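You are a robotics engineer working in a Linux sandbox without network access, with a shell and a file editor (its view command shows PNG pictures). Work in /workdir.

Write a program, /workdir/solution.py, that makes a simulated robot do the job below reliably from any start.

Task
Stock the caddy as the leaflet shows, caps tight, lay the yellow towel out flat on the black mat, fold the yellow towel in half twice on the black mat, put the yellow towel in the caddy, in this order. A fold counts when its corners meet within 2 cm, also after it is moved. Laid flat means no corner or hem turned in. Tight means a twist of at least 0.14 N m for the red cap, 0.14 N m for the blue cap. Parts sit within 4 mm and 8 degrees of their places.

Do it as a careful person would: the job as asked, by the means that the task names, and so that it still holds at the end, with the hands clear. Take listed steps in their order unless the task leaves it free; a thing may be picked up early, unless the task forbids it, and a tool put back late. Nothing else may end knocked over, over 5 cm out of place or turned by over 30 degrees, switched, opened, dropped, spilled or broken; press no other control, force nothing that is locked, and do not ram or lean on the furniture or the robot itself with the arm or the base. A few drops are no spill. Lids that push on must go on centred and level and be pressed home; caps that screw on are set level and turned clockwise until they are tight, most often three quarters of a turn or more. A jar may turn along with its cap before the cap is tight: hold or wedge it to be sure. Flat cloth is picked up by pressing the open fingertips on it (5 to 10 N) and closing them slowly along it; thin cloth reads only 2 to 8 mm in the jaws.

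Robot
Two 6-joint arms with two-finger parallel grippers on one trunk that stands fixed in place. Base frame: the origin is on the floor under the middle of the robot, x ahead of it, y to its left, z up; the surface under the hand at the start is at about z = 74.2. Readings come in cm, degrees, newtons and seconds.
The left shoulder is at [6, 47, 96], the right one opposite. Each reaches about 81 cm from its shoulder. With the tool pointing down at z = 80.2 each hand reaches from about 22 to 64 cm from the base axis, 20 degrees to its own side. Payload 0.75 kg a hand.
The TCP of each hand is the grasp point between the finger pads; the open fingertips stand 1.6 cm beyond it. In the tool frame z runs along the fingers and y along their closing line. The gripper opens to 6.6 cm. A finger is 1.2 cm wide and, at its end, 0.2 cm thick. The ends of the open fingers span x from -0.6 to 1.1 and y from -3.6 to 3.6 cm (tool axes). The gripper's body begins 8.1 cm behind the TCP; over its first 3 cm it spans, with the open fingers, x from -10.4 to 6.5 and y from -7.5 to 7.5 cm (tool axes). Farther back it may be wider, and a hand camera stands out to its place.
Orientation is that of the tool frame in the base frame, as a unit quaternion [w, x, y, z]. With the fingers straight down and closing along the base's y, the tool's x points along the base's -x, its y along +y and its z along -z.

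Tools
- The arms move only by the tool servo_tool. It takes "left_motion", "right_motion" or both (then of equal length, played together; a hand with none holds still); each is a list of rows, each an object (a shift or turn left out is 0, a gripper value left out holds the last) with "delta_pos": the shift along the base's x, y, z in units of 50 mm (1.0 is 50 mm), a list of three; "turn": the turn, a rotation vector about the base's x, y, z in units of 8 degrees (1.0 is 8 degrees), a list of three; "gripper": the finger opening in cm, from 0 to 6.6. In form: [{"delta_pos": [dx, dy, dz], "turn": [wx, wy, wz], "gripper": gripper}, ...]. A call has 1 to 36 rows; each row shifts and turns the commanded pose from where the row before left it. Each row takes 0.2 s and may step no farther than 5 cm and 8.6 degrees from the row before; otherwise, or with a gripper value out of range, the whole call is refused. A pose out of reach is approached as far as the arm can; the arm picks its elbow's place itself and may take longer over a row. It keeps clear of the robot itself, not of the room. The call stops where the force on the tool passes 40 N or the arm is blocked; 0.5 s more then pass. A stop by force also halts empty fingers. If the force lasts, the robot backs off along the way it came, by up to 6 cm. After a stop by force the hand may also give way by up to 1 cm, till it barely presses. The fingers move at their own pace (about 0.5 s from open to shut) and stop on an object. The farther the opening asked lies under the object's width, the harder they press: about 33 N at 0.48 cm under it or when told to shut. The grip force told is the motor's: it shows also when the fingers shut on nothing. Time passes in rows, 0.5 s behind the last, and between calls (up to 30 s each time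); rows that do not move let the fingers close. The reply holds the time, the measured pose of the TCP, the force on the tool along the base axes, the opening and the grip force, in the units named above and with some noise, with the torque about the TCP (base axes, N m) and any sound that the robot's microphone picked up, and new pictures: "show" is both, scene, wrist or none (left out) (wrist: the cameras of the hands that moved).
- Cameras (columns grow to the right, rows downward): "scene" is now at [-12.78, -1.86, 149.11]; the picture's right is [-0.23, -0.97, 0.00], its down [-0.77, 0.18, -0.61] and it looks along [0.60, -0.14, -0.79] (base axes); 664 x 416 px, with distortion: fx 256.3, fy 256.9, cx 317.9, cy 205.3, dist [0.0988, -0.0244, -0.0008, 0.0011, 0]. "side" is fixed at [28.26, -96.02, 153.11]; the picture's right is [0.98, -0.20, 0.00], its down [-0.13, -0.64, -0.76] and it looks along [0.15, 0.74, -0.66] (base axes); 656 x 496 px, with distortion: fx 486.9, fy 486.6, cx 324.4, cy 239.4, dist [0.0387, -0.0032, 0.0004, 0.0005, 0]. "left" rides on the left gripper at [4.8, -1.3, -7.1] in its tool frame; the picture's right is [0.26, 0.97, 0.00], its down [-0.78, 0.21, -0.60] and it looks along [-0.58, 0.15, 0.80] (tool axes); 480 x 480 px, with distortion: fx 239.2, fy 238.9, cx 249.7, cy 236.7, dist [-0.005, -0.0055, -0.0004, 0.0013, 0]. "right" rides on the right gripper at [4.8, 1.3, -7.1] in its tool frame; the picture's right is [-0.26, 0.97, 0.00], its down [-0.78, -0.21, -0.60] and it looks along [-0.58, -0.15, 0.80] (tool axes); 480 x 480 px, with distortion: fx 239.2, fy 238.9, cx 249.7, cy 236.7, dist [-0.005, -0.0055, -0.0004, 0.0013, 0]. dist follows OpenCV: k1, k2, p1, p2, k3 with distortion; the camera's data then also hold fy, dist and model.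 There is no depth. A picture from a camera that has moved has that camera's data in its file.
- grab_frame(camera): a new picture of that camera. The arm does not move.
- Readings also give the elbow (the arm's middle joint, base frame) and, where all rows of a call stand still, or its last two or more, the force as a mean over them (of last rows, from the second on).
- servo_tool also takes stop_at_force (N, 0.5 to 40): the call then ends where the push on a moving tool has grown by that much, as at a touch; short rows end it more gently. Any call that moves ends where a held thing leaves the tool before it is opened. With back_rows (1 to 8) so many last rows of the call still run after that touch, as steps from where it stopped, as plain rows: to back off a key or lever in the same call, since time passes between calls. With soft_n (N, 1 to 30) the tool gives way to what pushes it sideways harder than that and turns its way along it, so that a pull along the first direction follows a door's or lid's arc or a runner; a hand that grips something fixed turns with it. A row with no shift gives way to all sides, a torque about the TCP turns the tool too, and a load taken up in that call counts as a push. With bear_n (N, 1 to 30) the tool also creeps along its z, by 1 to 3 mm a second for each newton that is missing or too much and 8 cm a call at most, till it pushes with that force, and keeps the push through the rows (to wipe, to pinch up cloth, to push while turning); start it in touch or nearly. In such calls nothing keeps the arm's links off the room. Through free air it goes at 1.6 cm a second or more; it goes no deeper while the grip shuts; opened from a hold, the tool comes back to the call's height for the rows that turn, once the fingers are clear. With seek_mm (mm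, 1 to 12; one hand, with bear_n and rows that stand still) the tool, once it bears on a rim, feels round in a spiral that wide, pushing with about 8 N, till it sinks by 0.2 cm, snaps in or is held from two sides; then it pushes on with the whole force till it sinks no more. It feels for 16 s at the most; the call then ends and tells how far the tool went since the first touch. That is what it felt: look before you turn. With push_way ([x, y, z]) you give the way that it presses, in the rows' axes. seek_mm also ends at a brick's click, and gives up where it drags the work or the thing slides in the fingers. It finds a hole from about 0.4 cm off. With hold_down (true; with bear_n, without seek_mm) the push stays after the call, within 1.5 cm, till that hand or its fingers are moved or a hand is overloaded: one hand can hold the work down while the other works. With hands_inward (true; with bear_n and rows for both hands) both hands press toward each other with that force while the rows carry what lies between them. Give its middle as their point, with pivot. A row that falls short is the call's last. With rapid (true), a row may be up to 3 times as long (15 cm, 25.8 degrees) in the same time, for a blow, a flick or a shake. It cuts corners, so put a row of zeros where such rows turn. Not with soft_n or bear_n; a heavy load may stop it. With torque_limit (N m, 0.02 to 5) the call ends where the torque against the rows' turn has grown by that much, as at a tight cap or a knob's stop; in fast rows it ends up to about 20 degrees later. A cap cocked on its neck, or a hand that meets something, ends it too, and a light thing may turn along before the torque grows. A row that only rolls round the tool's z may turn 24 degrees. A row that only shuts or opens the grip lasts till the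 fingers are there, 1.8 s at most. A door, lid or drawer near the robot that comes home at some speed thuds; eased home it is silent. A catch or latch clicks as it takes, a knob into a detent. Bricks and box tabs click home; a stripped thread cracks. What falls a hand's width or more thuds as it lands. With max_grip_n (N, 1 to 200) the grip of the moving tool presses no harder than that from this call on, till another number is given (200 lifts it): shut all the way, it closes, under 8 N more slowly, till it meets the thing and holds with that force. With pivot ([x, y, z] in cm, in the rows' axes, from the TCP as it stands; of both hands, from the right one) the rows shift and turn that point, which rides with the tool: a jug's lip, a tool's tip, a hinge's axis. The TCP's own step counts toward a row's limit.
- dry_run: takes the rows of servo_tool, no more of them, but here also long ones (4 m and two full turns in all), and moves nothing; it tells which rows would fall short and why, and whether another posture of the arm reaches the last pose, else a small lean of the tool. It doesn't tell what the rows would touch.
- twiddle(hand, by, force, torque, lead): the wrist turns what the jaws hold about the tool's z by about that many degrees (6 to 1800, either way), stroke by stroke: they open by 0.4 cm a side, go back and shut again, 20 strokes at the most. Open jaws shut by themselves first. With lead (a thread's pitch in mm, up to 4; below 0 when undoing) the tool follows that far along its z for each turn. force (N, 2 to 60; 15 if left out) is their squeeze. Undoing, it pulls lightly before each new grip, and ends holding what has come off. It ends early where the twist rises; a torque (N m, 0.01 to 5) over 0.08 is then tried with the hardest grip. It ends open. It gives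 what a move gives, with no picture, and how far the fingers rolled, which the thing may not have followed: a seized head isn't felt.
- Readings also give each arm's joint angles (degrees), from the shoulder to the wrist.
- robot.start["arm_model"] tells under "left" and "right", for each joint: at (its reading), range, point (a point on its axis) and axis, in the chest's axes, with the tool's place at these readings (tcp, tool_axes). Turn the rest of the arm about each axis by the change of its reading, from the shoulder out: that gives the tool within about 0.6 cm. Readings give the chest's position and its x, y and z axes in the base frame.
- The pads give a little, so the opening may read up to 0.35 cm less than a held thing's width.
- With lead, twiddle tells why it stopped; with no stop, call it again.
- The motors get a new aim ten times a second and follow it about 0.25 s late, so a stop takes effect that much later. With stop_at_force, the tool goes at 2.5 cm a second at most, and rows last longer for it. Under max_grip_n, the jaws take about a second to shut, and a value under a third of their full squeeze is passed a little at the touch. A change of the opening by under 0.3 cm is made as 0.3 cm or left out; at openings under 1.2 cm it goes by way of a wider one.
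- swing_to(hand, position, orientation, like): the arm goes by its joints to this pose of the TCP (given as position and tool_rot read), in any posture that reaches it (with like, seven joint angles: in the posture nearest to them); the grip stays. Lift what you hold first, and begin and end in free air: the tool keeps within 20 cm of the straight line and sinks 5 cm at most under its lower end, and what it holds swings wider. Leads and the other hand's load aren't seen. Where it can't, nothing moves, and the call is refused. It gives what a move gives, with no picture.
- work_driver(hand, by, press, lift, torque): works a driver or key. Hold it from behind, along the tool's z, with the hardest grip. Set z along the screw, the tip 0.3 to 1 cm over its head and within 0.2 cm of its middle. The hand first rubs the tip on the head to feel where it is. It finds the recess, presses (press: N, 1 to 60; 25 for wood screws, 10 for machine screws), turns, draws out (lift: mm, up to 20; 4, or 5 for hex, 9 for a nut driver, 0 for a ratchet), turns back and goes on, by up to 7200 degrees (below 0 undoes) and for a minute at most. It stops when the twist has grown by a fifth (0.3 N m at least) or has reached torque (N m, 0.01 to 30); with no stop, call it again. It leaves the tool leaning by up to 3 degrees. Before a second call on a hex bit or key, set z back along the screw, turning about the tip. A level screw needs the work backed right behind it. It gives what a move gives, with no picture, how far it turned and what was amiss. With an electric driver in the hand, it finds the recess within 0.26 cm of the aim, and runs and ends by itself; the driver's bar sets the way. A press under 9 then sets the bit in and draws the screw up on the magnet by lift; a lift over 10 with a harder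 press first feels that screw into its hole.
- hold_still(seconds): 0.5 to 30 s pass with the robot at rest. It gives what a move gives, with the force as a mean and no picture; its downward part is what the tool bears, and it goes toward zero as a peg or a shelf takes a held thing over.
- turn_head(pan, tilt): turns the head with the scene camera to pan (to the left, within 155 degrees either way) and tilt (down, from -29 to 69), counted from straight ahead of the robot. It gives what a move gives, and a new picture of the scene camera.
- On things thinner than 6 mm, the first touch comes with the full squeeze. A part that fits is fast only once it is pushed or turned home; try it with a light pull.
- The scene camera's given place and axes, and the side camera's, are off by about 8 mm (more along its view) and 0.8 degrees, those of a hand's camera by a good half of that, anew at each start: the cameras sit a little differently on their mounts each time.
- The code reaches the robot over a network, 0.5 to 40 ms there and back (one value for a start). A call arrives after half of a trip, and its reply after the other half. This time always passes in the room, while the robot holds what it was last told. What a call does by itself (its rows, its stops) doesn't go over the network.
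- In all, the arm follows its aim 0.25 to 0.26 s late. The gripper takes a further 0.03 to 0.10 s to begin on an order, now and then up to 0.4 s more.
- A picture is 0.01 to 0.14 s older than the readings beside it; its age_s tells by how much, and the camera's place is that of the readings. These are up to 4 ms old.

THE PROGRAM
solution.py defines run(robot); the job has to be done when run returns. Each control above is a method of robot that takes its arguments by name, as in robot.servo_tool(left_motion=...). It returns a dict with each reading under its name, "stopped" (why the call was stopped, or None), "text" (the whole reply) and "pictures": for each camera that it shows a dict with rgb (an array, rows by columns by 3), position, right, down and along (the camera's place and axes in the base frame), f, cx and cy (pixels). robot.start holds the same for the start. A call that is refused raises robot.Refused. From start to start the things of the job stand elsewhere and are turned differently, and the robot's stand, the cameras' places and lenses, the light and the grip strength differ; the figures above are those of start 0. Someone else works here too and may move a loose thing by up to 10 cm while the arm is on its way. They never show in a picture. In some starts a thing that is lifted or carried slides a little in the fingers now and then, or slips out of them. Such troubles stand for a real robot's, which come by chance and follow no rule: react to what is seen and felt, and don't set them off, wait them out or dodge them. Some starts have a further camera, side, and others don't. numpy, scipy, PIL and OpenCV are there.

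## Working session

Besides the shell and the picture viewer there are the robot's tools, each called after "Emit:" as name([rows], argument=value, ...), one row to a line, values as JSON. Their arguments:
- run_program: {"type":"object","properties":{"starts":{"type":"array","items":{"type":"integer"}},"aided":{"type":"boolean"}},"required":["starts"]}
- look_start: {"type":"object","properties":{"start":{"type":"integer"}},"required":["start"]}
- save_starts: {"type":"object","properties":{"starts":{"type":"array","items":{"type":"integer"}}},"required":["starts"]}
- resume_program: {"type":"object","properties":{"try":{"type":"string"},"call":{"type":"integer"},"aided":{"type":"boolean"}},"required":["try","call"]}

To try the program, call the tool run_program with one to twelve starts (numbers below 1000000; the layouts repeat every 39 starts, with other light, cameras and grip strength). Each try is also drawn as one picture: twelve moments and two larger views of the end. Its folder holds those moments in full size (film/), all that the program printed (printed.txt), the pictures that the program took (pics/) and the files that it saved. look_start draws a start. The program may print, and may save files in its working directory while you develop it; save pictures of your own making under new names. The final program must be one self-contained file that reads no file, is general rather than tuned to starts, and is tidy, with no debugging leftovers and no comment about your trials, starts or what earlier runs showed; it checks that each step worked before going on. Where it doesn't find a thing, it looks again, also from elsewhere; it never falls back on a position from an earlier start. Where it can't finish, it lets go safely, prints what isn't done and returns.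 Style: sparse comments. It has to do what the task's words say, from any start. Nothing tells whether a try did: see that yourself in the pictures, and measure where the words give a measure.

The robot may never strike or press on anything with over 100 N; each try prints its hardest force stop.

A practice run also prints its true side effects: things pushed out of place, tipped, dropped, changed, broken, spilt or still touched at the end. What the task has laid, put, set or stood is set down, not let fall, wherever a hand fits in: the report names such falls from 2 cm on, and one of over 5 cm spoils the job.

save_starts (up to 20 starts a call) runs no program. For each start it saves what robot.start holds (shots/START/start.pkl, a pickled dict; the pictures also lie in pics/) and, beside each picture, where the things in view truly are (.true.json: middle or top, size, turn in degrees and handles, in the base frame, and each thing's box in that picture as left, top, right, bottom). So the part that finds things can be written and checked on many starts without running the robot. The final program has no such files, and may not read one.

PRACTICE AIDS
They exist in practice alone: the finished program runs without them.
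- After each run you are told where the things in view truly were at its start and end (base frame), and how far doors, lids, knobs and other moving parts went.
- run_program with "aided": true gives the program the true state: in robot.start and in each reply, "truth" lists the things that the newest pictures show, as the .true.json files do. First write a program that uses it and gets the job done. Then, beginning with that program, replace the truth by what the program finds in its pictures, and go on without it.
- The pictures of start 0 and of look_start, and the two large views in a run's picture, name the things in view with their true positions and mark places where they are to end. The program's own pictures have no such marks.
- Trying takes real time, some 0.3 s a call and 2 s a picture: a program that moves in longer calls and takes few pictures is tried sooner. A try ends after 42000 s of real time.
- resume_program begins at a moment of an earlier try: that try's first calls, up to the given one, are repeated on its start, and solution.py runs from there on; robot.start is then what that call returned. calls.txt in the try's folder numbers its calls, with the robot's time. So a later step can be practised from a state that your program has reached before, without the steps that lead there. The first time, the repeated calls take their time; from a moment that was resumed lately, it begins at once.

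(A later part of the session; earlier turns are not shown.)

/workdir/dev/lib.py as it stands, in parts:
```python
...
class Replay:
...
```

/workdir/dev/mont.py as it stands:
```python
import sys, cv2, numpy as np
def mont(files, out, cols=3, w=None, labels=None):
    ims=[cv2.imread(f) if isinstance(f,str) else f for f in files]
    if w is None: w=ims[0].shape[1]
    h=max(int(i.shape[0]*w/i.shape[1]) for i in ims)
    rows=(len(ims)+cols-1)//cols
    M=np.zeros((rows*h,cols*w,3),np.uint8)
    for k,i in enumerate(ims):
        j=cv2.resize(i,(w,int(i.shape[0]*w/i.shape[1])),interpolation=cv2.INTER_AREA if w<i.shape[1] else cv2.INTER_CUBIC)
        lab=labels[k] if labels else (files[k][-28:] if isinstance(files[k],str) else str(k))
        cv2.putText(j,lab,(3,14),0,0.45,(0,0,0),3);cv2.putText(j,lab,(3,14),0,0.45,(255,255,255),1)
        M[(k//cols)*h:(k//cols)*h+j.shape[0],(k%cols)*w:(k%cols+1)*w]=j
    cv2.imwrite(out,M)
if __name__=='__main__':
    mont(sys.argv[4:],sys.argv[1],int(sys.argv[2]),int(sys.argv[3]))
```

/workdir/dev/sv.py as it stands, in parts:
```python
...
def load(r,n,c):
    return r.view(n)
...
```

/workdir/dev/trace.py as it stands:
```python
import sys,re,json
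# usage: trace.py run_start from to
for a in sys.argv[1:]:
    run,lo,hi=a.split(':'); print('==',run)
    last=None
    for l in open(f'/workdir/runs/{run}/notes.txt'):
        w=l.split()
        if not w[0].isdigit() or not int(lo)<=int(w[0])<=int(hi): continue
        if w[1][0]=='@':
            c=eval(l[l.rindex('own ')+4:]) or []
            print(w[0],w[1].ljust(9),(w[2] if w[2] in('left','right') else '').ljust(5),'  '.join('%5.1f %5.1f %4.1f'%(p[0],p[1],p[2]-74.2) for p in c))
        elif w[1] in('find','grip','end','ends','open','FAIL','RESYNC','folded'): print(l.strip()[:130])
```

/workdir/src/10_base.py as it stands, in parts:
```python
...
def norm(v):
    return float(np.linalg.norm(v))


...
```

```bash
cd /workdir && for s in 10 11 5; do n=$(grep -n "@lifted" runs/042_start$s/notes.txt | head -1 | cut -d: -f2 | cut -d' ' -f1); python3 dev/trace.py 042_start$s:$((n-30)):$((n+75)); done
```

```text
== 042_start10
475 @survey          62.1 -18.4  0.8   30.3 -20.0  1.2   30.0 -19.7  0.1   62.2 -18.7  0.7
495 find square [30.18 -19.93 74.40] [-0.82 0.32 0.00] -0.33 90.74 [3.23 2.69 0.00]
502 @shut     right  61.1 -19.7  0.8   32.5 -16.6  3.0   31.3 -18.5  1.4   62.2 -18.7  0.6
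503 grip [3.28 2.79 0.00] 0.30 10.90
505 @lifted   right  61.1 -20.3  0.6   32.6 -17.2  6.6   32.4 -19.5  5.4   62.2 -18.8  0.5
508 @leant    right  61.1 -20.3  0.6   32.7 -18.3  5.4   31.7 -19.3  3.5   62.2 -18.8  0.5
510 find tip [29.60 -7.20 74.40] [-0.40 -2.20 0.00] 7.71 100.19 [2.43 -0.93 0.00]
517 @shut     left   60.9 -20.1  0.5   32.5 -18.3  5.3   31.5 -19.4  3.4   62.2 -18.4  0.5
518 grip [2.61 -1.31 0.00] 0.26 8.00
521 @over            48.2 -23.5  0.4   22.4 -18.5 12.6   21.8 -19.8 10.6   50.4 -21.2  0.4
526 @over            48.2 -23.5  0.4   41.9 -17.9  7.6   41.9 -19.3  5.6   50.4 -21.2  0.4
527 find square [51.60 -21.65 74.40] [2.28 -2.27 0.00] -1.16 61.83 [-2.03 1.92 0.00]
527 end [51.60 -21.65 74.40] [3.28 2.79 0.00] [-3.54 2.80 0.00] 10.00
530 @down     left   48.2 -23.5  0.4   47.4 -19.9  5.4   46.8 -21.2  3.4   50.4 -21.2  0.4
531 open [0.04 -0.07 -0.02]
533 @freed    left   48.2 -23.5  0.4   47.5 -19.9  5.4   46.8 -21.2  3.4   50.4 -21.2  0.4
539 @down     right  48.2 -23.6  0.2   47.9 -18.3  3.9   47.0 -20.4  2.9   50.4 -21.3  0.4
540 open [0.07 0.12 -0.08]
542 @freed    right  48.2 -23.6  0.3   51.6 -21.9  0.1   48.8 -22.2  1.3   50.4 -21.3  0.4
548 @anchored right  48.2 -23.5  0.3   51.6 -21.9  0.1   48.7 -22.0  1.5   50.4 -21.3  0.3
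550 @swept    right  48.4 -23.6  0.3   52.5 -22.5  0.1   50.1 -22.1  1.5   50.4 -21.3  0.3
552 @ironed   right  48.4 -23.6  0.2   52.5 -22.5  0.1   49.9 -22.3  1.4   50.4 -21.3  0.3
554 @survey          48.4 -23.6  0.2   52.5 -22.5  0.1   49.9 -22.3  1.4   50.4 -21.3  0.3
557 @packet   right  48.4 -23.6  0.2   52.5 -22.5  0.1   49.9 -22.3  1.4   50.4 -21.3  0.3
577 find stack [52.80 -22.70 74.40] [0.80 0.30 0.00] 0.90 96.35 [-1.42 0.17 0.00]
== 042_start11
479 @survey          62.1 -18.6  0.7   61.7 -19.1  1.0   30.0 -18.9  0.2   30.7 -18.4  0.3
499 find square [29.42 -19.08 74.40] [-0.08 -0.83 0.00] -1.01 89.71 [3.37 2.51 0.00]
506 @shut     right  59.6 -21.6  0.4   61.6 -18.9  1.2   31.3 -16.8  0.7   31.5 -16.6  0.7
507 grip [3.44 2.52 0.00] 0.24 23.30
509 @lifted   right  59.8 -21.6  0.4   61.7 -18.9  1.1   31.3 -18.0  3.9   31.0 -17.1  4.2
512 @leant    right  59.8 -21.6  0.4   61.7 -18.9  1.1   30.8 -17.3  2.4   30.8 -17.3  2.6
514 find tip [29.35 -5.65 74.40] [-0.90 -2.40 0.00] 5.81 103.93 [2.37 -1.06 0.00]
521 @shut     left   59.8 -21.5  0.4   61.6 -18.7  1.2   30.7 -17.4  2.5   30.7 -17.4  2.7
522 grip [2.52 -1.31 0.00] 0.29 4.10
525 @over            48.1 -22.1  0.1   50.7 -18.9  1.3   21.6 -17.0  9.6   21.5 -17.0  9.9
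530 @over            48.1 -22.1  0.1   50.7 -18.9  1.2   41.0 -17.5  4.6   41.0 -17.8  5.0
531 find square [51.27 -18.70 74.40] [2.70 0.70 0.00] 20.05 90.36 [-1.93 2.03 0.00]
531 end [51.27 -18.70 74.40] [3.44 2.52 0.00] [-3.39 2.91 0.00] 10.00
535 @down     left   48.1 -22.2  0.1   50.7 -18.9  1.3   46.3 -16.6  2.6   46.5 -17.0  3.0
536 open [-0.22 -0.09 -0.06]
538 @freed    left   48.1 -22.2  0.1   50.7 -18.9  1.3   46.3 -16.5  2.7   46.5 -17.0  3.0
544 @down     right  48.1 -22.2  0.1   50.6 -18.9  1.3   47.1 -16.4  2.0   47.4 -16.6  2.0
545 open [0.19 0.04 -0.02]
547 @freed    right  48.1 -22.2  0.1   50.7 -18.9  1.2   48.7 -18.3  1.5   51.7 -18.0  1.5
553 @anchored right  48.1 -22.2  0.1   50.7 -18.9  1.2   48.9 -17.9  1.5   51.8 -17.8  1.6
555 @swept    right  48.1 -22.2  0.1   50.8 -19.0  1.1   50.0 -17.4  1.8   53.4 -18.2  0.4
557 @ironed   right  48.1 -22.2  0.1   50.7 -19.0  1.1   49.9 -18.3  1.6   53.0 -18.0  1.0
559 @survey          48.1 -22.2  0.1   50.7 -19.0  1.1   49.9 -18.3  1.6   53.0 -18.0  1.0
559 FAIL the fold is not even
== 042_start5
486 @survey          30.9 -19.7  0.7   62.6 -18.4  0.9   63.3 -19.5  0.1   31.2 -21.0  0.2
506 find square [30.78 -21.34 74.40] [-0.47 -0.34 0.00] -0.72 90.18 [3.18 2.74 0.00]
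513 @shut     right  33.1 -19.1  0.8   62.4 -18.7  1.0   63.3 -19.5  0.1   33.5 -20.1  1.5
514 grip [3.14 2.63 0.00] 0.24 33.00
516 @lifted   right  32.9 -19.7  4.5   61.0 -20.1  0.8   63.3 -19.4  0.1   33.1 -20.8  5.2
519 @leant    right  33.2 -19.6  3.3   60.6 -20.4  0.8   63.3 -19.4  0.1   33.3 -20.9  3.3
521 find tip [29.55 -7.70 74.40] [-0.70 -2.20 0.00] 7.58 100.75 [2.44 -0.89 0.00]
528 @shut     left   33.0 -19.7  3.2   60.6 -20.3  0.7   63.3 -19.1  0.1   33.1 -21.0  3.2
529 grip [2.47 -1.04 0.00] 0.15 33.20
532 @over            23.1 -20.2 10.4   47.3 -23.0  0.5   51.9 -20.9  0.1   23.3 -21.5 10.4
537 @over            42.5 -19.3  5.3   47.3 -23.0  0.5   51.9 -20.9  0.1   42.7 -20.6  5.2
538 find square [52.01 -21.06 74.40] [2.81 -0.94 0.00] 1.01 84.66 [-2.07 1.89 0.00]
538 end [52.01 -21.06 74.40] [3.14 2.63 0.00] [-3.47 2.54 0.00] 10.00
542 @down     left   48.2 -19.3  3.3   47.3 -23.0  0.5   51.9 -20.9  0.1   48.4 -20.6  3.3
543 open [-0.10 0.02 0.11]
545 @freed    left   48.2 -19.3  3.3   47.3 -23.0  0.5   51.9 -20.9  0.1   48.4 -20.6  3.3
551 @down     right  48.9 -18.9  2.0   47.3 -23.1  0.5   51.9 -20.9  0.1   49.1 -19.9  2.8
552 open [0.07 -0.03 -0.11]
554 @freed    right  48.0 -18.3  2.5   47.3 -23.1  0.6   51.9 -20.9  0.1   49.6 -20.8  0.6
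560 @anchored right  48.4 -18.4  0.8   47.3 -23.1  0.6   51.9 -20.9  0.1   49.6 -20.7  0.6
562 @swept    right  48.5 -18.5  0.8   47.1 -22.6  0.6   51.9 -20.9  0.1   49.2 -20.6  0.6
564 @ironed   right  48.5 -18.7  1.1   47.1 -22.7  0.6   51.9 -20.9  0.1   49.1 -21.1  0.5
566 @survey          48.5 -18.7  1.1   47.1 -22.7  0.6   51.9 -20.9  0.1   49.1 -21.1  0.5
569 @packet   right  48.5 -18.7  1.1   47.1 -22.7  0.6   51.9 -20.9  0.1   49.1 -21.1  0.5
589 find stack [51.60 -21.30 74.40] [-0.40 -0.80 0.00] -0.91 96.44 [-1.18 1.01 0.00]
```

```bash
cd /workdir && awk '$1>=479 && $1<=512' runs/042_start11/notes.txt | cut -c1-220; cat dev/top.py | head -40; ls runs/042_start11/pics | awk -F_ '$1>=470 && $1<=560' | grep png | tr '\n' ' '
```

```text
479 @survey 554.12 open 0.51 top 75.4 own [[62.1,-18.6,74.9],[61.7,-19.1,75.2],[30.0,-18.9,74.4],[30.7,-18.4,74.5]]
479 state 554.12 -1.53 [15.02 32.28 15.32 33.02] 1.07 True 630.10 [29.50 -18.25] [61.75 -19.75] [63.25 -4.50] [30.25 -3.25]
484 pressed [0.00 -0.08 -0.24] [34.61 -21.71 74.54]
488 pressed [-0.20 -0.06 -0.23] [34.80 -21.71 74.52]
492 pressed [0.12 0.07 -0.23] [34.48 -21.86 74.53]
496 pressed [0.05 0.03 -0.21] [34.56 -21.82 74.51]
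497 level [74.31 74.30 74.31 74.28] 0.20
499 find square [29.42 -19.08 74.40] [-0.08 -0.83 0.00] -1.01 89.71 [3.37 2.51 0.00]
504 pressed [-0.06 -0.00 -0.27] [30.76 -16.50 74.47]
505 sweep 0.24 anchor slid [-0.66 0.77 0.00] 
506 @shut right open 0.49 top 76.4 own [[59.6,-21.6,74.6],[61.6,-18.9,75.4],[31.3,-16.8,74.9],[31.5,-16.6,74.9]]
507 grip [3.44 2.52 0.00] 0.24 23.30
508 led [31.65 -16.24 77.87] 0.24
509 @lifted right open 0.49 top 79.7 own [[59.8,-21.6,74.6],[61.7,-18.9,75.3],[31.3,-18.0,78.1],[31.0,-17.1,78.4]]
510 led [31.89 -16.18 76.79] 0.24
512 @leant right open 0.49 top 79.8 own [[59.8,-21.6,74.6],[61.7,-18.9,75.3],[30.8,-17.3,76.6],[30.8,-17.3,76.8]]
# usage: top.py run_start:n,n,n ... : top-down charts of scene pictures with true corners
exec(open('/workdir/dev/lib.py').read())
ims=[];CELL=float(os.environ.get('CELL',0.2))
for a in sys.argv[1:]:
    run,ns=a.split(':'); r=Replay(run)
    if not ns[0].isdigit(): ns=','.join(l.split()[0] for l in open(r.dir+'/notes.txt') if l.split()[1:2] and l.split()[1] in ['@'+t for t in ns.split(',')])
    for n in filter(None,ns.split(',')):
        v=r.view(int(n)); s=spot_towel(v); c=s.inside.mean(0) if s else r.mat.p[:2]; ch=Chart(c-24,c+24,CELL)
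        im=np.dstack([ch.lay(v,v.rgb[...,k].astype(np.float32),CLOTH) for k in (2,1,0)]); im=np.ascontiguousarray(np.clip(im,0,255).astype(np.uint8)[::-1,::-1])
        H=im.shape[0]; px=lambda p:(int(H-1-(p[1]-ch.low[1])/CELL),int(H-1-(p[0]-ch.low[0])/CELL))
        t=TRUTH.get('yellow towel',{})
        for k,p in enumerate(t.get('own_corners',[])): cv2.circle(im,px(p),2,(0,0,255) if p[2]<75.2 else (255,0,0),-1)
        cv2.putText(im,f"{run.split('start')[1]}:{n} {t.get('lies_open')}",(3,12),0,.42,(255,255,255),1); ims.append(im)
cols=int(os.environ.get('C',6)); ims=[cv2.resize(i,ims[0].shape[1::-1]) for i in ims]; ims+=[0*ims[0]]*(-len(ims)%cols)
cv2.imwrite('/workdir/v/a.png',np.vstack([np.hstack(ims[i:i+cols]) for i in range(0,len(ims),cols)]))
472_left.png 473_right.png 476_scene.png 477_side.png 479_scene.png 480_side.png 482_scene.png 483_side.png 484_left.png 485_right.png 490_left.png 491_right.png 494_left.png 495_right.png 502_right.png 504_right.png 506_right.png 512_right.png 515_right.png 517_right.png 519_scene.png 539_right.png 546_right.png 549_right.png 553_right.png 555_left.png 
```

```bash
cd /workdir && cat dev/wv.py; cat dev/lib.py | head -60; python3 dev/wv.py 042_start11 479 499 506 509 512 514 521 525
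```

```text
# usage: wv.py run_start n n n ... : raw pictures of these calls
exec(open('/workdir/dev/lib.py').read())
r=Replay(sys.argv[1]); fs=[];lab=[]
for a in sys.argv[2:]:
    for (n,c),f in r.files.items():
        if n==int(a): fs.append(f); lab.append(f'{n} {c}')
mont(fs,'v/a.png',int(os.environ.get('C',4)),int(os.environ.get('W',400)),lab)
import sys, glob, pickle, json, os
sys.path.insert(0,'/workdir/dev')
from mont import mont
for _f in sorted(glob.glob('/workdir/src/[1-8]*.py')):
    exec(compile(open(_f).read(),_f,'exec'))
np.set_printoptions(suppress=True,precision=2,linewidth=200)
def rawpose(p): return Pose(np.array(p['position'],float),Rotation.from_matrix(np.column_stack([p['right'],p['down'],p['along']])).as_matrix())
def rawview(p): return View(p,rawpose(p),colour_cast(p['rgb']))
def shot(s): return pickle.load(open(f'/workdir/shots/{s}/start.pkl','rb'))
def truths(s,c='scene'): return {t['name']:t for t in json.load(open(f'/workdir/shots/{s}/pics/000_{c}.true.json'))['things']}
def show(v): return np.ascontiguousarray(np.clip(v.rgb[...,::-1],0,255).astype(np.uint8))
def dots(im,px,col=(0,255,255),r=1):
    for a in np.asarray(px).reshape(-1,2):
        if abs(a).max()<5000: cv2.circle(im,(int(a[0]*16),int(a[1]*16)),r*12,col,-1,cv2.LINE_AA,4)
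    return im
_run_=None
def run(robot): pass
exec(compile(open('/workdir/dev/foot.py').read(),'foot','exec'))
ECHO=True
class Replay:
    Refused=RuntimeError
    def __init__(self,name,quiet=True):
        global ECHO
        self.dir=f'/workdir/runs/{name}'; self.log=pickle.load(open(self.dir+'/log.pkl','rb')); self.n=0
        self.files={}
        for c in('left','right','scene','side'):
            ns=[n for n,e in enumerate(self.log) if c in e['reply']['pictures']]; fs=sorted(glob.glob(f'{self.dir}/pics/*_{c}.png'),key=lambda f:int(os.path.basename(f).split('_')[0]))
            assert len(ns)==len(fs),(c,len(ns),len(fs))
            for n,f in zip(ns,fs): self.files[n,c]=f
        self.start=self.reply(0); TRUTH.clear(); LOG.append({})
        self.rig=Rig(self); ECHO=not quiet
        f=self.dir+'/cal.pkl'
        if os.path.exists(f):
            d=pickle.load(open(f,'rb')); self.mat=Pose(*d['mat']); self.rig.scene_error,self.rig.scene_cast=d['scene']
            for a in self.rig.arms: a.offsets,m,a.cast=d[a.name]; a.mount=Pose(*m)
        else:
            self.mat=self.rig.calibrate(); d={'mat':tuple(self.mat),'scene':(self.rig.scene_error,self.rig.scene_cast)}
            for a in self.rig.arms: d[a.name]=(a.offsets,tuple(a.mount),a.cast)
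            pickle.dump(d,open(f,'wb'))
        ECHO=True
    def reply(self,n):
        r=dict(self.log[n]['reply']); r['pictures']={c:{**p,'rgb':np.ascontiguousarray(cv2.imread(self.files[n,c])[...,::-1])} for c,p in r['pictures'].items()}
        for t in r.get('truth') or []: TRUTH[t['name']]=t
        return r
    def __getattr__(self,name):
        def call(**k):
            self.n+=1; LOG.append({}); return self.reply(self.n)
        return call
    def seek(self,n):
        """state just before call n"""
        k=n-1
        while 'left_position' not in self.log[k]['reply']: k-=1
        self.rig.note(self.log[k]['reply']); self.n=n-1
        for e in self.log[:n]:
            for t in e['reply'].get('truth') or []: TRUTH[t['name']]=t
    def view(self,n):
        self.seek(n); c=next(iter(self.log[n]['reply']['pictures']))
        return self.rig.overview() if c=='scene' else self.rig.look(getattr(self.rig,c))
    def grabs(self,cam=None): return [n for n,e in enumerate(self.log) if e['call']=='grab_frame' and cam in(None,e['args']['camera'])]
def draw(v,edges,col=(0,255,255),im=None):
```

```bash
cd /workdir && python3 dev/wv.py 042_start11 479 499 506 509 512 514 521 525 && ls -la v/a.png
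```

```text
-rw-r--r-- 1 agent agent 1462901 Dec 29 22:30 v/a.png
```

View /workdir/v/a.png

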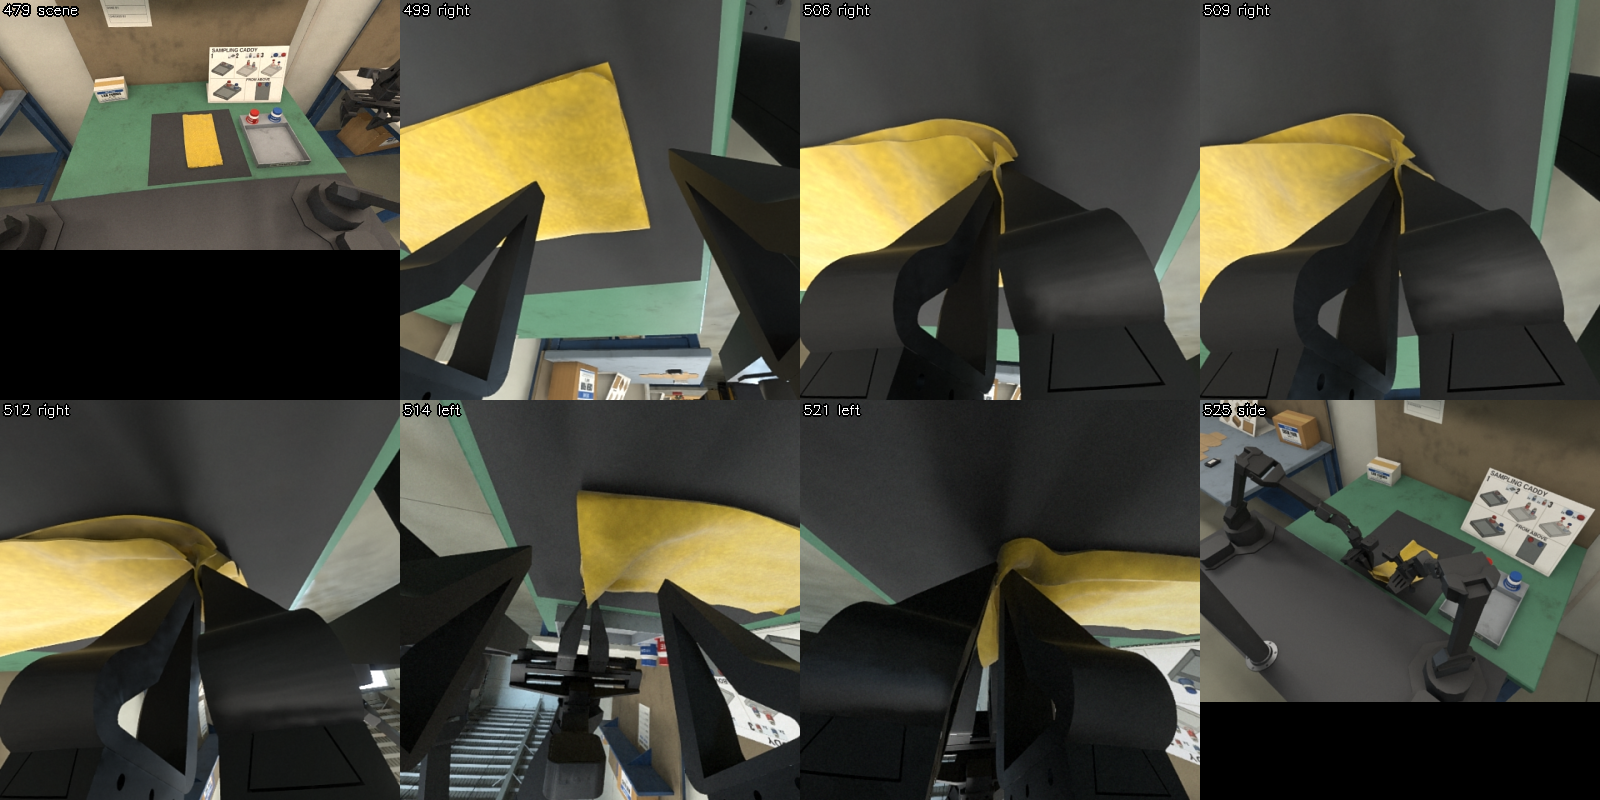

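```bash
cd /workdir && cat > dev/t60.py <<'E'
# far top corner's move in the right pinch of fold 2
import sys,glob,re,numpy as np
np.set_printoptions(suppress=True,precision=1,linewidth=200)
for run in sys.argv[1:]:
  for d in sorted(glob.glob(f'/workdir/runs/{run}_start*'),key=lambda s:int(s.split('start')[1])):
    L=[l for l in open(d+'/notes.txt') if l.split()[0].isdigit()]
    for i,l in enumerate(L):
        if l.split()[1]=='@lifted' or (l.split()[1]=='@leant' and run<'042' and not any('@lifted' in x for x in L[i-3:i])):
            own=lambda l:np.array(eval(l[l.rindex('own ')+4:]))
            j=max(k for k in range(i) if L[k].split()[1]=='@survey'); s=max(k for k in range(i) if L[k].split()[1]=='@shut')
            a,b=own(L[j]),own(L[s]); far=np.argsort(-a[:,0])[:2]
            mv=sorted([(b[k]-a[k])[:2] for k in far],key=lambda v:-np.linalg.norm(v))
            ov=[k for k in range(i,len(L)) if L[k].split()[1]=='@over'][:1]
            c=own(L[ov[0]]) if ov else b
            sw=[x.split(None,2)[2].strip()[:70] for x in L[j:s+1] if x.split()[1]=='sweep']
            g=[x.split(']')[1].strip() for x in L[s:i] if x.split()[1]=='grip']
            print(d.split('/')[-1],l.split()[0],'moved',*mv,'gap0',(a[far[0]]-a[far[1]])[:2],'gap over',(c[far[0]]-c[far[1]])[:2],g,sw)
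E
python3 dev/t60.py 038 041 042
```

```text
038_start8 772 moved [-1.1 -0.7] [-1.2 -0.5] gap0 [ 0.2 -1.7] gap over [ 1.2 -0.7] ['0.30 32.70'] []
038_start23 770 moved [-0.7 -0.7] [-0.2 -0.1] gap0 [0. 0.] gap over [0.6 0.5] ['0.32 9.30'] []
038_start25 653 moved [-0.2 -0.2] [-0.2 -0.2] gap0 [0.3 0.4] gap over [0.5 0.4] ['0.29 11.40'] []
038_start28 454 moved [-0.4 -0.2] [-0.4 -0.1] gap0 [0.2 1.2] gap over [0.4 1.2] ['0.31 12.20'] []
038_start29 477 moved [-1.  -0.4] [-0.5 -0.2] gap0 [0.1 0.3] gap over [-0.5  0. ] ['0.29 15.60'] []
038_start30 511 moved [-0.8 -0.4] [-0.7 -0.4] gap0 [0.7 0.2] gap over [0.5 0. ] ['0.31 33.00'] []
038_start31 565 moved [0. 0.] [0. 0.] gap0 [1.2 0. ] gap over [ 1.1 -0.4] ['0.28 32.20'] ['0.28 anchor slid [0.24 0.35 -0.05]']
041_start7 479 moved [-0.1 -0.4] [0. 0.] gap0 [0.4 0.5] gap over [-2.  -3.7] ['0.19 23.90'] ['0.22 anchor slid [0.01 0.62 -0.05]']
041_start9 574 moved [0. 0.] [0. 0.] gap0 [ 0.7 -0.8] gap over [1.6 0.2] ['0.18 22.90'] ['0.18 anchor slid [0.31 0.05 0.12]']
041_start22 701 moved [0. 0.] [0. 0.] gap0 [0.7 1.4] gap over [3.1 4.2] ['0.19 23.80'] ['0.51 anchor slid [0.03 0.44 -0.10]']
041_start24 491 moved [-0.1  0. ] [0. 0.] gap0 [0.7 0.4] gap over [2.3 3.1] ['0.24 21.10'] ['0.70 anchor slid [0.18 0.31 -0.11]']
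041_start27 481 moved [0. 0.] [0. 0.] gap0 [0.5 0.4] gap over [0.8 0.5] ['0.24 32.50'] ['0.24 anchor slid [0.46 0.28 0.01]']
041_start32 498 moved [0. 0.] [0. 0.] gap0 [0.3 0.6] gap over [2.5 1.9] ['0.18 31.00'] ['0.18 anchor slid [0.24 0.28 0.35]']
041_start33 673 moved [0. 0.] [0. 0.] gap0 [0.1 0.3] gap over [0.1 0.3] ['0.25 24.20'] ['0.74 anchor slid [0.03 0.53 -0.03]']
041_start34 677 moved [0. 0.] [0. 0.] gap0 [0.7 1. ] gap over [0.9 1.3] ['0.23 28.30'] ['0.23 anchor slid [0.11 0.36 -0.06]']
041_start35 480 moved [-0.1  0. ] [0. 0.] gap0 [ 0.1 -0.1] gap over [-0.6 -0.4] ['0.18 33.00'] ['0.36 anchor slid [0.13 0.32 0.04]']
041_start36 556 moved [0. 0.] [0. 0.] gap0 [ 0.2 -0.2] gap over [ 0.3 -0.2] ['0.23 26.20'] ['0.23 anchor slid [0.56 0.57 0.34]']
041_start37 550 moved [0. 0.] [0. 0.] gap0 [ 0.1 -0.1] gap over [0.3 0. ] ['0.23 33.30'] ['0.23 anchor slid [-0.08 0.59 -0.05]']
041_start38 553 moved [-1.9 -2.9] [0.  0.1] gap0 [ 0.1 -0.5] gap over [4.1 5.6] ['0.34 28.00'] ['1.71 anchor slid [-2.05 0.01 -0.01]']
042_start0 667 moved [0. 0.] [0. 0.] gap0 [0.7 0.1] gap over [ 0.8 -0.1] ['0.34 3.60'] ['0.37 anchor slid [0.07 0.40 0.04]']
042_start1 500 moved [-0.8 -1.3] [0. 0.] gap0 [ 0.8 -0.7] gap over [3.  1.6] ['0.18 20.70'] ['0.70 anchor slid [-0.34 0.68 0.06]']
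042_start2 483 moved [-0.1 -0.2] [0. 0.] gap0 [0.7 1. ] gap over [0.9 1.4] ['0.25 32.80'] ['0.25 anchor slid [-0.18 0.53 -0.01]']
042_start5 516 moved [-0.2 -0.3] [0. 0.] gap0 [ 0.7 -1.1] gap over [4.6 2.1] ['0.24 33.00'] ['0.65 anchor slid [-0.42 0.28 -0.02]']
042_start10 505 moved [-1.  -1.3] [0. 0.] gap0 [ 0.1 -0.3] gap over [2.2 2.3] ['0.30 10.90'] ['0.74 anchor slid [-0.06 0.57 0.08]']
042_start11 509 moved [-2.5 -3. ] [-0.1  0.2] gap0 [0.4 0.5] gap over [-2.6 -3.2] ['0.24 23.30'] ['0.24 anchor slid [-0.66 0.77 0.00]']
042_start20 486 moved [-0.1 -0.4] [0. 0.] gap0 [0.1 0.6] gap over [-1.2 -1.1] ['0.30 21.70'] ['0.30 anchor slid [-0.29 0.44 0.03]']
042_start29 515 moved [-0.2 -0.4] [0. 0.] gap0 [ 0.8 -1.6] gap over [2.8 1.2] ['0.73 15.00'] ['0.73 anchor slid [0.01 0.60 -0.01]']
042_start31 720 moved [0. 0.] [0. 0.] gap0 [ 1.3 -2.1] gap over [ 1.5 -1.8] ['0.28 33.10'] ['0.31 anchor slid [-0.20 0.69 0.03]']
```

```bash
cd /workdir && for s in 0 2 20 31; do n=$(grep "@packet" runs/042_start$s/notes.txt | head -1 | cut -d' ' -f1); m=$(grep "stowed" runs/042_start$s/notes.txt | head -1 | cut -d' ' -f1); python3 dev/trace.py 042_start$s:$((n-20)):$m; done
```

```text
== 042_start0
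701 @down     right  47.0 -18.2  3.3   47.1 -19.1  2.3   50.7 -19.9  0.2   49.9 -19.8  0.4
702 open [-0.25 -0.16 -0.39]
704 @freed    right  50.6 -19.7  1.7   46.3 -20.0  2.3   50.7 -19.9  0.1   50.0 -19.9  0.3
710 @anchored right  50.5 -19.6  1.9   47.0 -19.6  1.4   50.7 -19.9  0.1   50.1 -19.9  0.3
712 @swept    right  52.5 -19.6  0.3   51.6 -20.6  1.5   50.7 -19.9  0.1   50.6 -19.8  0.3
714 @ironed   right  52.6 -19.7  0.5   50.6 -20.5  2.1   50.7 -19.9  0.1   50.6 -19.9  0.3
716 @survey          52.6 -19.7  0.5   50.6 -20.5  2.1   50.7 -19.9  0.1   50.6 -19.9  0.3
719 @packet   right  52.6 -19.7  0.5   50.6 -20.5  2.1   50.7 -19.9  0.1   50.6 -19.9  0.3
739 find stack [52.75 -19.55 74.40] [-0.50 0.70 0.00] 13.16 107.20 [-1.77 0.16 0.00]
745 RESYNC right stopped in row 1 (right hand): the force on the tool passed its limit at 40 N (the readings are from after the st
747 @shut     right  50.8 -19.2  1.8   50.9 -19.5  1.7   51.0 -19.4  0.1   50.8 -19.2  0.2
748 grip [-1.68 0.12 0.00] 0.25 33.30
750 @peeled          49.4 -19.3  6.9   49.6 -19.5  6.8   49.5 -19.4  5.2   49.3 -19.2  5.3
753 @aloft           45.5 -14.7 27.2   45.7 -15.0 27.2   45.5 -14.8 25.6   45.4 -14.7 25.7
756 @hang            30.5 -36.5 24.0   30.6 -36.8 24.0   30.6 -36.6 22.4   30.5 -36.5 22.5
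760 @down     right  43.0 -49.4  2.7   43.1 -49.7  2.6   43.0 -49.5  1.1   42.9 -49.3  1.2
761 open [0.13 0.10 0.01]
763 @freed    right  43.6 -49.9  1.7   42.8 -50.8  1.8   43.1 -49.3  0.3   42.9 -49.3  0.5
769 @astride  right  43.7 -49.6  1.8   42.8 -50.6  1.8   43.0 -49.3  0.3   42.8 -49.3  0.4
771 @parted   right  45.6 -48.8  0.8   44.3 -49.7  1.5   43.1 -49.3  0.3   43.0 -49.2  0.5
773 @left     right  44.8 -49.1  1.5   43.7 -50.0  1.9   43.1 -49.3  0.3   43.0 -49.2  0.5
779 @anchored right  45.0 -49.2  1.4   43.5 -50.2  2.1   43.1 -49.3  0.3   43.0 -49.2  0.5
781 @swept    right  45.2 -49.2  1.6   43.6 -49.8  2.5   43.1 -49.3  0.3   43.1 -49.2  0.5
783 @ironed   right  45.0 -49.3  1.5   43.9 -50.3  1.8   43.1 -49.3  0.3   43.0 -49.3  0.4
785 @bay      right  45.0 -49.3  1.5   43.9 -50.3  1.8   43.1 -49.3  0.3   43.0 -49.3  0.4
787 @survey          45.0 -49.3  1.5   43.9 -50.3  1.8   43.1 -49.3  0.3   43.0 -49.3  0.4
== 042_start2
517 @down     right  46.8 -19.1  2.6   50.7 -19.5  0.9   50.0 -20.4  2.0   48.3 -18.0  4.0
518 open [0.06 0.01 0.02]
520 @freed    right  48.9 -20.3  2.3   50.8 -19.5  0.8   50.2 -20.8  1.1   51.1 -20.3  1.6
526 @anchored right  48.7 -20.2  1.8   50.9 -19.5  0.6   50.3 -20.3  1.3   50.8 -20.4  1.7
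528 @swept    right  49.8 -19.6  2.4   50.9 -19.6  0.6   50.7 -20.6  0.8   51.6 -20.4  1.3
530 @ironed   right  49.8 -20.4  2.0   50.9 -19.6  0.6   50.5 -20.7  0.7   51.3 -20.8  1.1
532 @survey          49.8 -20.4  2.0   50.9 -19.6  0.6   50.5 -20.7  0.7   51.3 -20.8  1.1
535 @packet   right  49.8 -20.4  2.0   50.9 -19.6  0.6   50.5 -20.7  0.7   51.3 -20.8  1.1
554 find stack [51.45 -20.55 74.40] [-1.30 -0.30 0.00] 1.60 96.35 [-1.76 1.13 0.00]
561 @shut     right  50.3 -20.1  2.2   50.2 -19.6  0.1   50.4 -19.9  0.9   51.0 -20.1  0.9
562 grip [-1.80 1.27 0.00] 0.35 33.00
564 @peeled          48.7 -20.5  7.2   48.5 -20.0  5.1   48.8 -20.3  5.9   49.4 -20.4  5.8
567 @aloft           45.2 -15.9 27.7   44.8 -15.4 25.6   45.2 -15.6 26.4   45.8 -15.7 26.3
570 @hang            31.2 -47.7 24.1   30.9 -47.1 22.0   31.2 -47.4 22.8   31.8 -47.6 22.8
574 @down     right  43.6 -60.6  3.0   43.4 -60.0  0.8   43.7 -60.4  1.7   44.2 -60.6  1.7
575 open [0.16 -0.01 -0.05]
577 @freed    right  43.6 -60.9  1.7   43.2 -59.4  0.3   43.4 -61.0  0.8   44.0 -60.6  0.6
583 @anchored right  43.5 -61.1  2.4   43.5 -59.5  0.3   43.7 -60.8  1.0   44.8 -60.5  0.8
585 @swept    right  44.0 -60.0  2.4   43.3 -59.0  0.3   43.7 -60.1  0.8   45.0 -59.9  0.4
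587 @ironed   right  44.1 -60.6  1.4   43.3 -59.0  0.3   43.7 -60.2  0.6   44.9 -60.0  0.3
593 @astride  right  44.0 -60.5  1.4   43.3 -59.0  0.3   43.7 -60.2  0.5   44.9 -60.0  0.3
595 @parted   right  41.5 -62.3  1.3   42.5 -59.4  0.5   42.7 -60.8  1.1   43.5 -61.1  1.1
597 @left     right  41.8 -62.3  1.3   42.4 -59.6  0.3   42.5 -61.0  0.7   43.5 -61.2  0.5
599 @bay      right  41.8 -62.3  1.3   42.4 -59.6  0.3   42.5 -61.0  0.7   43.5 -61.2  0.5
601 @survey          41.8 -62.3  1.3   42.4 -59.6  0.3   42.5 -61.0  0.7   43.5 -61.2  0.5
== 042_start20
521 @down     right  48.7 -23.9  0.3   49.8 -22.8  0.1   45.9 -22.4  2.4   46.1 -23.3  2.2
522 open [-0.09 0.04 -0.06]
524 @freed    right  48.6 -24.0  0.1   49.8 -22.8  0.1   47.5 -23.3  2.3   50.1 -24.1  1.6
530 @anchored right  48.7 -24.0  0.1   49.8 -22.9  0.1   48.1 -23.9  1.3   50.1 -24.1  1.4
532 @swept    right  48.7 -24.0  0.1   49.8 -22.9  0.1   48.6 -23.4  2.1   50.9 -24.1  0.9
534 @ironed   right  48.6 -24.0  0.1   49.8 -22.9  0.1   48.7 -24.0  1.3   50.6 -24.4  1.2
536 @survey          48.6 -24.0  0.1   49.8 -22.9  0.1   48.7 -24.0  1.3   50.6 -24.4  1.2
539 @packet   right  48.6 -24.0  0.1   49.8 -22.9  0.1   48.7 -24.0  1.3   50.6 -24.4  1.2
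559 find stack [50.90 -24.05 74.40] [-1.10 0.20 0.00] 7.07 90.46 [-1.86 1.37 0.00]
566 @shut     right  48.8 -23.2  0.3   48.8 -23.2  0.1   48.7 -23.2  2.5   50.0 -24.3  0.1
567 grip [-1.88 1.32 0.00] 0.39 5.80
569 @peeled          47.5 -23.3  5.5   47.5 -23.3  5.3   47.5 -23.4  7.7   48.3 -24.5  4.7
572 @aloft           44.3 -18.5 25.4   44.3 -18.5 25.2   44.4 -18.6 27.6   45.2 -19.6 24.7
575 @hang            31.0 -52.0 22.2   31.0 -51.9 22.0   31.0 -52.1 24.3   31.9 -53.1 21.4
579 @down     right  43.1 -64.8  1.0   41.2 -65.8  0.3   43.1 -64.9  3.2   43.7 -66.2  0.4
580 open [-0.11 -0.11 -0.07]
582 @freed    right  42.6 -65.2  0.4   40.8 -66.1  0.3   43.1 -66.1  2.4   43.9 -66.5  0.3
588 @anchored right  42.3 -65.7  0.7   40.7 -66.3  0.3   43.1 -66.4  2.1   44.0 -67.2  0.3
590 @swept    right  42.4 -66.1  0.9   40.7 -66.4  0.3   43.9 -66.4  1.5   44.6 -67.3  0.3
592 @ironed   right  42.3 -66.1  0.6   40.6 -66.4  0.3   43.7 -66.6  1.3   44.6 -67.3  0.4
598 @astride  right  42.3 -66.1  0.5   40.6 -66.4  0.3   43.8 -66.6  1.3   44.6 -67.4  0.3
600 @parted   right  42.5 -66.1  0.5   40.6 -66.4  0.3   45.4 -65.2  1.5   45.4 -66.8  0.3
602 @left     right  42.5 -66.1  0.3   40.6 -66.4  0.3   44.9 -65.5  1.4   45.3 -66.8  0.3
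604 @bay      right  42.5 -66.1  0.3   40.6 -66.4  0.3   44.9 -65.5  1.4   45.3 -66.8  0.3
606 @survey          42.5 -66.1  0.3   40.6 -66.4  0.3   44.9 -65.5  1.4   45.3 -66.8  0.3
== 042_start31
754 @down     right  50.9 -23.8  0.1   49.3 -22.1  0.2   47.4 -22.7  2.3   47.3 -23.0  1.7
755 open [0.16 0.20 0.14]
757 @freed    right  50.9 -23.8  0.1   49.3 -22.1  0.2   49.5 -23.4  2.7   48.0 -23.5  2.6
763 @anchored right  50.9 -23.8  0.1   49.3 -22.1  0.2   49.3 -23.4  2.5   48.1 -23.4  2.5
765 @swept    right  50.9 -23.8  0.1   49.2 -22.0  0.2   52.2 -24.0  0.9   50.3 -24.1  2.3
767 @ironed   right  50.9 -23.8  0.1   49.1 -22.0  0.2   52.1 -24.0  1.0   50.1 -24.3  2.1
769 @survey          50.9 -23.8  0.1   49.1 -22.0  0.2   52.1 -24.0  1.0   50.1 -24.3  2.1
772 @packet   right  50.9 -23.8  0.1   49.1 -22.0  0.2   52.1 -24.0  1.0   50.1 -24.3  2.1
792 find stack [51.50 -23.20 74.40] [-0.50 0.80 0.00] 5.66 108.04 [-1.31 0.50 0.00]
799 @shut     right  50.9 -23.6  0.1   49.0 -21.6  0.2   50.9 -23.2  1.8   50.3 -23.2  1.9
800 grip [-1.45 0.40 0.00] 0.19 33.50
802 @peeled          49.2 -23.5  5.2   47.2 -21.4  4.9   49.2 -23.3  7.0   48.8 -23.1  7.1
805 @aloft           46.1 -18.6 24.9   44.0 -17.0 24.2   46.0 -18.4 26.6   45.6 -18.2 26.8
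808 @hang            30.5 -51.8 22.1   28.6 -50.2 21.1   30.5 -51.6 23.8   30.0 -51.3 24.0
812 @down     right  43.1 -64.9  0.8   41.0 -62.1  1.6   43.0 -64.7  2.5   42.7 -64.3  2.7
813 open [-0.11 -0.11 -0.17]
815 @freed    right  42.8 -64.6  0.3   40.8 -62.0  1.7   43.6 -64.6  2.4   42.9 -64.7  1.6
821 @anchored right  42.5 -64.7  0.3   40.4 -62.1  0.5   43.8 -65.0  1.5   42.6 -65.3  1.4
823 @swept    right  42.5 -64.7  0.3   40.4 -62.0  0.4   43.8 -65.0  1.2   43.0 -65.1  1.3
825 @ironed   right  42.5 -64.7  0.3   40.4 -62.0  0.8   43.9 -65.0  1.0   43.0 -65.1  0.8
831 @astride  right  42.5 -64.7  0.3   40.4 -62.1  0.6   44.0 -65.1  0.6   43.1 -65.1  0.8
833 @parted   right  42.5 -64.7  0.3   40.4 -62.0  0.8   44.0 -65.0  0.7   42.9 -65.2  0.7
835 @left     right  42.5 -64.7  0.3   40.4 -62.0  0.8   44.0 -65.0  1.0   42.9 -65.2  0.7
837 @bay      right  42.5 -64.7  0.3   40.4 -62.0  0.8   44.0 -65.0  1.0   42.9 -65.2  0.7
839 @survey          42.5 -64.7  0.3   40.4 -62.0  0.8   44.0 -65.0  1.0   42.9 -65.2  0.7
```

```bash
cd /workdir && ls runs/042_start0 && python3 - <<'E'
import pickle
log=pickle.load(open('/workdir/runs/042_start0/log.pkl','rb'))
for n in (479,582,716,787):
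    for k in range(n,n-6,-1):
        t=[t for t in (log[k]['reply'].get('truth') or []) if 'towel' in t['name']]
        if t: print(k,t[0]); break
print([ (t['name'],{k:v for k,v in t.items() if k not in ('name',)}) for t in log[787]['reply']['truth'] if 'caddy' in t['name']])
E
cat dev/foot.py
```

```text
calls.txt
film
film.png
log.pkl
notes.txt
pics
printed.txt
solution.py
479 {'name': 'yellow towel', 'centre': [49.3, -3.2, 74.4], 'corners': [[33.5, -19.5, 74.3], [58.7, -18.4, 75.6], [64.3, 12.6, 74.7], [32.9, 13.0, 74.3]], 'top_z': 76.8, 'own_corners': [[32.9, 13.0, 74.3], [64.4, 11.3, 75.0], [57.1, -13.3, 74.4], [33.5, -19.5, 74.3]], 'lies_open': 0.94}
582 {'name': 'yellow towel', 'centre': [44.3, -7.7, 74.4], 'corners': [[27.7, -23.3, 74.9], [60.2, -24.3, 74.3], [59.9, 7.3, 75.3], [28.2, 8.1, 74.4]], 'top_z': 75.3, 'own_corners': [[28.2, 8.1, 74.4], [59.9, 7.3, 75.3], [60.2, -24.3, 74.3], [27.7, -23.3, 74.9]], 'lies_open': 0.97}
716 {'name': 'yellow towel', 'centre': [43.1, -13.0, 74.7], 'corners': [[35.7, -21.3, 74.3], [52.6, -19.7, 74.7], [50.8, -5.5, 74.5], [34.8, -5.1, 75.3]], 'top_z': 76.5, 'own_corners': [[52.6, -19.7, 74.7], [50.6, -20.5, 76.3], [50.7, -19.9, 74.3], [50.6, -19.9, 74.5]], 'lies_open': 0.27}
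787 {'name': 'yellow towel', 'centre': [36.9, -43.0, 75.8], 'corners': [[34.4, -50.8, 75.6], [45.0, -49.3, 75.7], [44.3, -39.5, 75.5], [29.0, -34.6, 75.4]], 'top_z': 78.2, 'own_corners': [[45.0, -49.3, 75.7], [43.9, -50.3, 76.0], [43.1, -49.3, 74.5], [43.0, -49.3, 74.6]], 'lies_open': 0.18}
[('caddy', {'top': [38.2, -44.4, 74.4], 'size': [21.6, 21.6], 'yaw': -90.0}), ('caddy', {'centre': [41.7, -44.4, 75.8], 'size': [22.6, 29.6, 3.6], 'yaw': -90.0, 'tilt': 0, 'foot_top_z': [74.0, 77.6]})]


# ---- development harness
import pickle, traceback, time as _time
LOG, TRUTH, NOTES = [], {}, []
np.set_printoptions(suppress=True, precision=2, linewidth=200)
def _fmt(a):
    if isinstance(a, (float, np.floating)): return '%.2f' % a
    if isinstance(a, np.ndarray) and a.ndim == 1: return '[' + ' '.join('%.2f' % x for x in a) + ']'
    return str(a).replace('\n', ' ')
def note(*a):
    NOTES.append('%d %s' % (len(LOG) - 1, ' '.join(map(_fmt, a))))
    if ECHO: print(NOTES[-1])
ECHO = False
def truth(name, key):
    return np.array(TRUTH[name][key], float) if name in TRUTH and key in TRUTH[name] else np.full(3, np.nan)
def _tn(part): return part.colour + (' cap' if part.kind == 'cap' else ' sample bottle')
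def foot_of(part): return truth(_tn(part), 'centre') - part.height / 2 * UP
def well_of(part): return at_height(truth('black mat', 'top') + vec(7.97, -36.5 + (5.79 if part.colour == 'red' else -5.79), 0), CADDY_TOP)
def yaws(part): return 'yaw cap %s bottle %s tilt %s' % (truth(part.colour + ' cap', 'yaw'), truth(part.colour + ' sample bottle', 'yaw'), truth(part.colour + ' cap', 'tilt'))
OPT = {"rounds": 9, "tries": 1, "late": 750, "order": 1, "again": 800}
def choose(rig): OPT["order"] = 1 - 2 * (int(abs(rig.scene_error[0]) * 1e4) % 2); note("OPT", OPT)
def clock(): return max(e['reply'].get('clock', 0) for e in LOG[-12:])
def towel():
    t = TRUTH.get('yellow towel', {})
    return 'open %s top %s own %s' % (t.get('lies_open'), t.get('top_z'), str(t.get('own_corners')).replace(' ', ''))
def report(tag, shape): note('@' + tag, shape.area, towel())
def snap(rig, arm, tag):
    rig.picture(arm.name if arm else 'scene')
    if not arm:
        try: rig.picture('side')
        except Exception: pass
    note('@' + tag, arm.name if arm else '', towel())
class _Tap:
    def __init__(self, robot):
        self._r, self.Refused, self.start = robot, robot.Refused, robot.start
        self._keep('start', {}, robot.start)
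    def _keep(self, name, args, reply):
        r = dict(reply); r['pictures'] = {c: {k: v for k, v in p.items() if k != 'rgb'} for c, p in reply.get('pictures', {}).items()}
        LOG.append({'call': name, 'args': args, 'reply': r, 'real': _time.time()})
        for t in reply.get('truth') or []: TRUTH[t['name']] = t
    def __getattr__(self, name):
        def call(**args):
            reply = getattr(self._r, name)(**args); self._keep(name, args, reply); return reply
        return call
_run = run
def run(robot):
    try:
        _run(_Tap(robot))
    except Exception:
        note('EXC', traceback.format_exc()); print(traceback.format_exc()[-330:])
    finally:
        if not ECHO:
            pickle.dump(LOG, open('log.pkl', 'wb')); open('notes.txt', 'w').write('\n'.join(NOTES) + '\n')
```

```bash
cd /workdir && cat > dev/t61.py <<'E'
# usage: t61.py RUN tag,tag starts... : the pictures of the first snaps with these tags after the packet
exec(open('/workdir/dev/lib.py').read())
fs=[];lab=[]
for s in sys.argv[3:]:
    r=Replay(f'{sys.argv[1]}_start{s}'); L=[l.split() for l in open(r.dir+'/notes.txt') if l.split()[0].isdigit()]
    k=next(i for i,w in enumerate(L) if w[1]=='@'+os.environ.get('FROM','packet'))
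    for tag in sys.argv[2].split(','):
        w=next((w for w in L[k:] if w[1]=='@'+tag),None)
        c=[(n,c) for (n,c) in r.files if w and n==int(w[0])]
        fs.append(r.files[c[0]] if c else fs[-1]); lab.append(f'{s} {tag} {w and w[0]}')
mont(fs,'v/a.png',len(sys.argv[2].split(',')),int(os.environ.get('W',320)),lab)
E
python3 dev/t61.py 042 packet,shut,aloft,freed,bay 0 2 20 31
```

```text
(no output)
```

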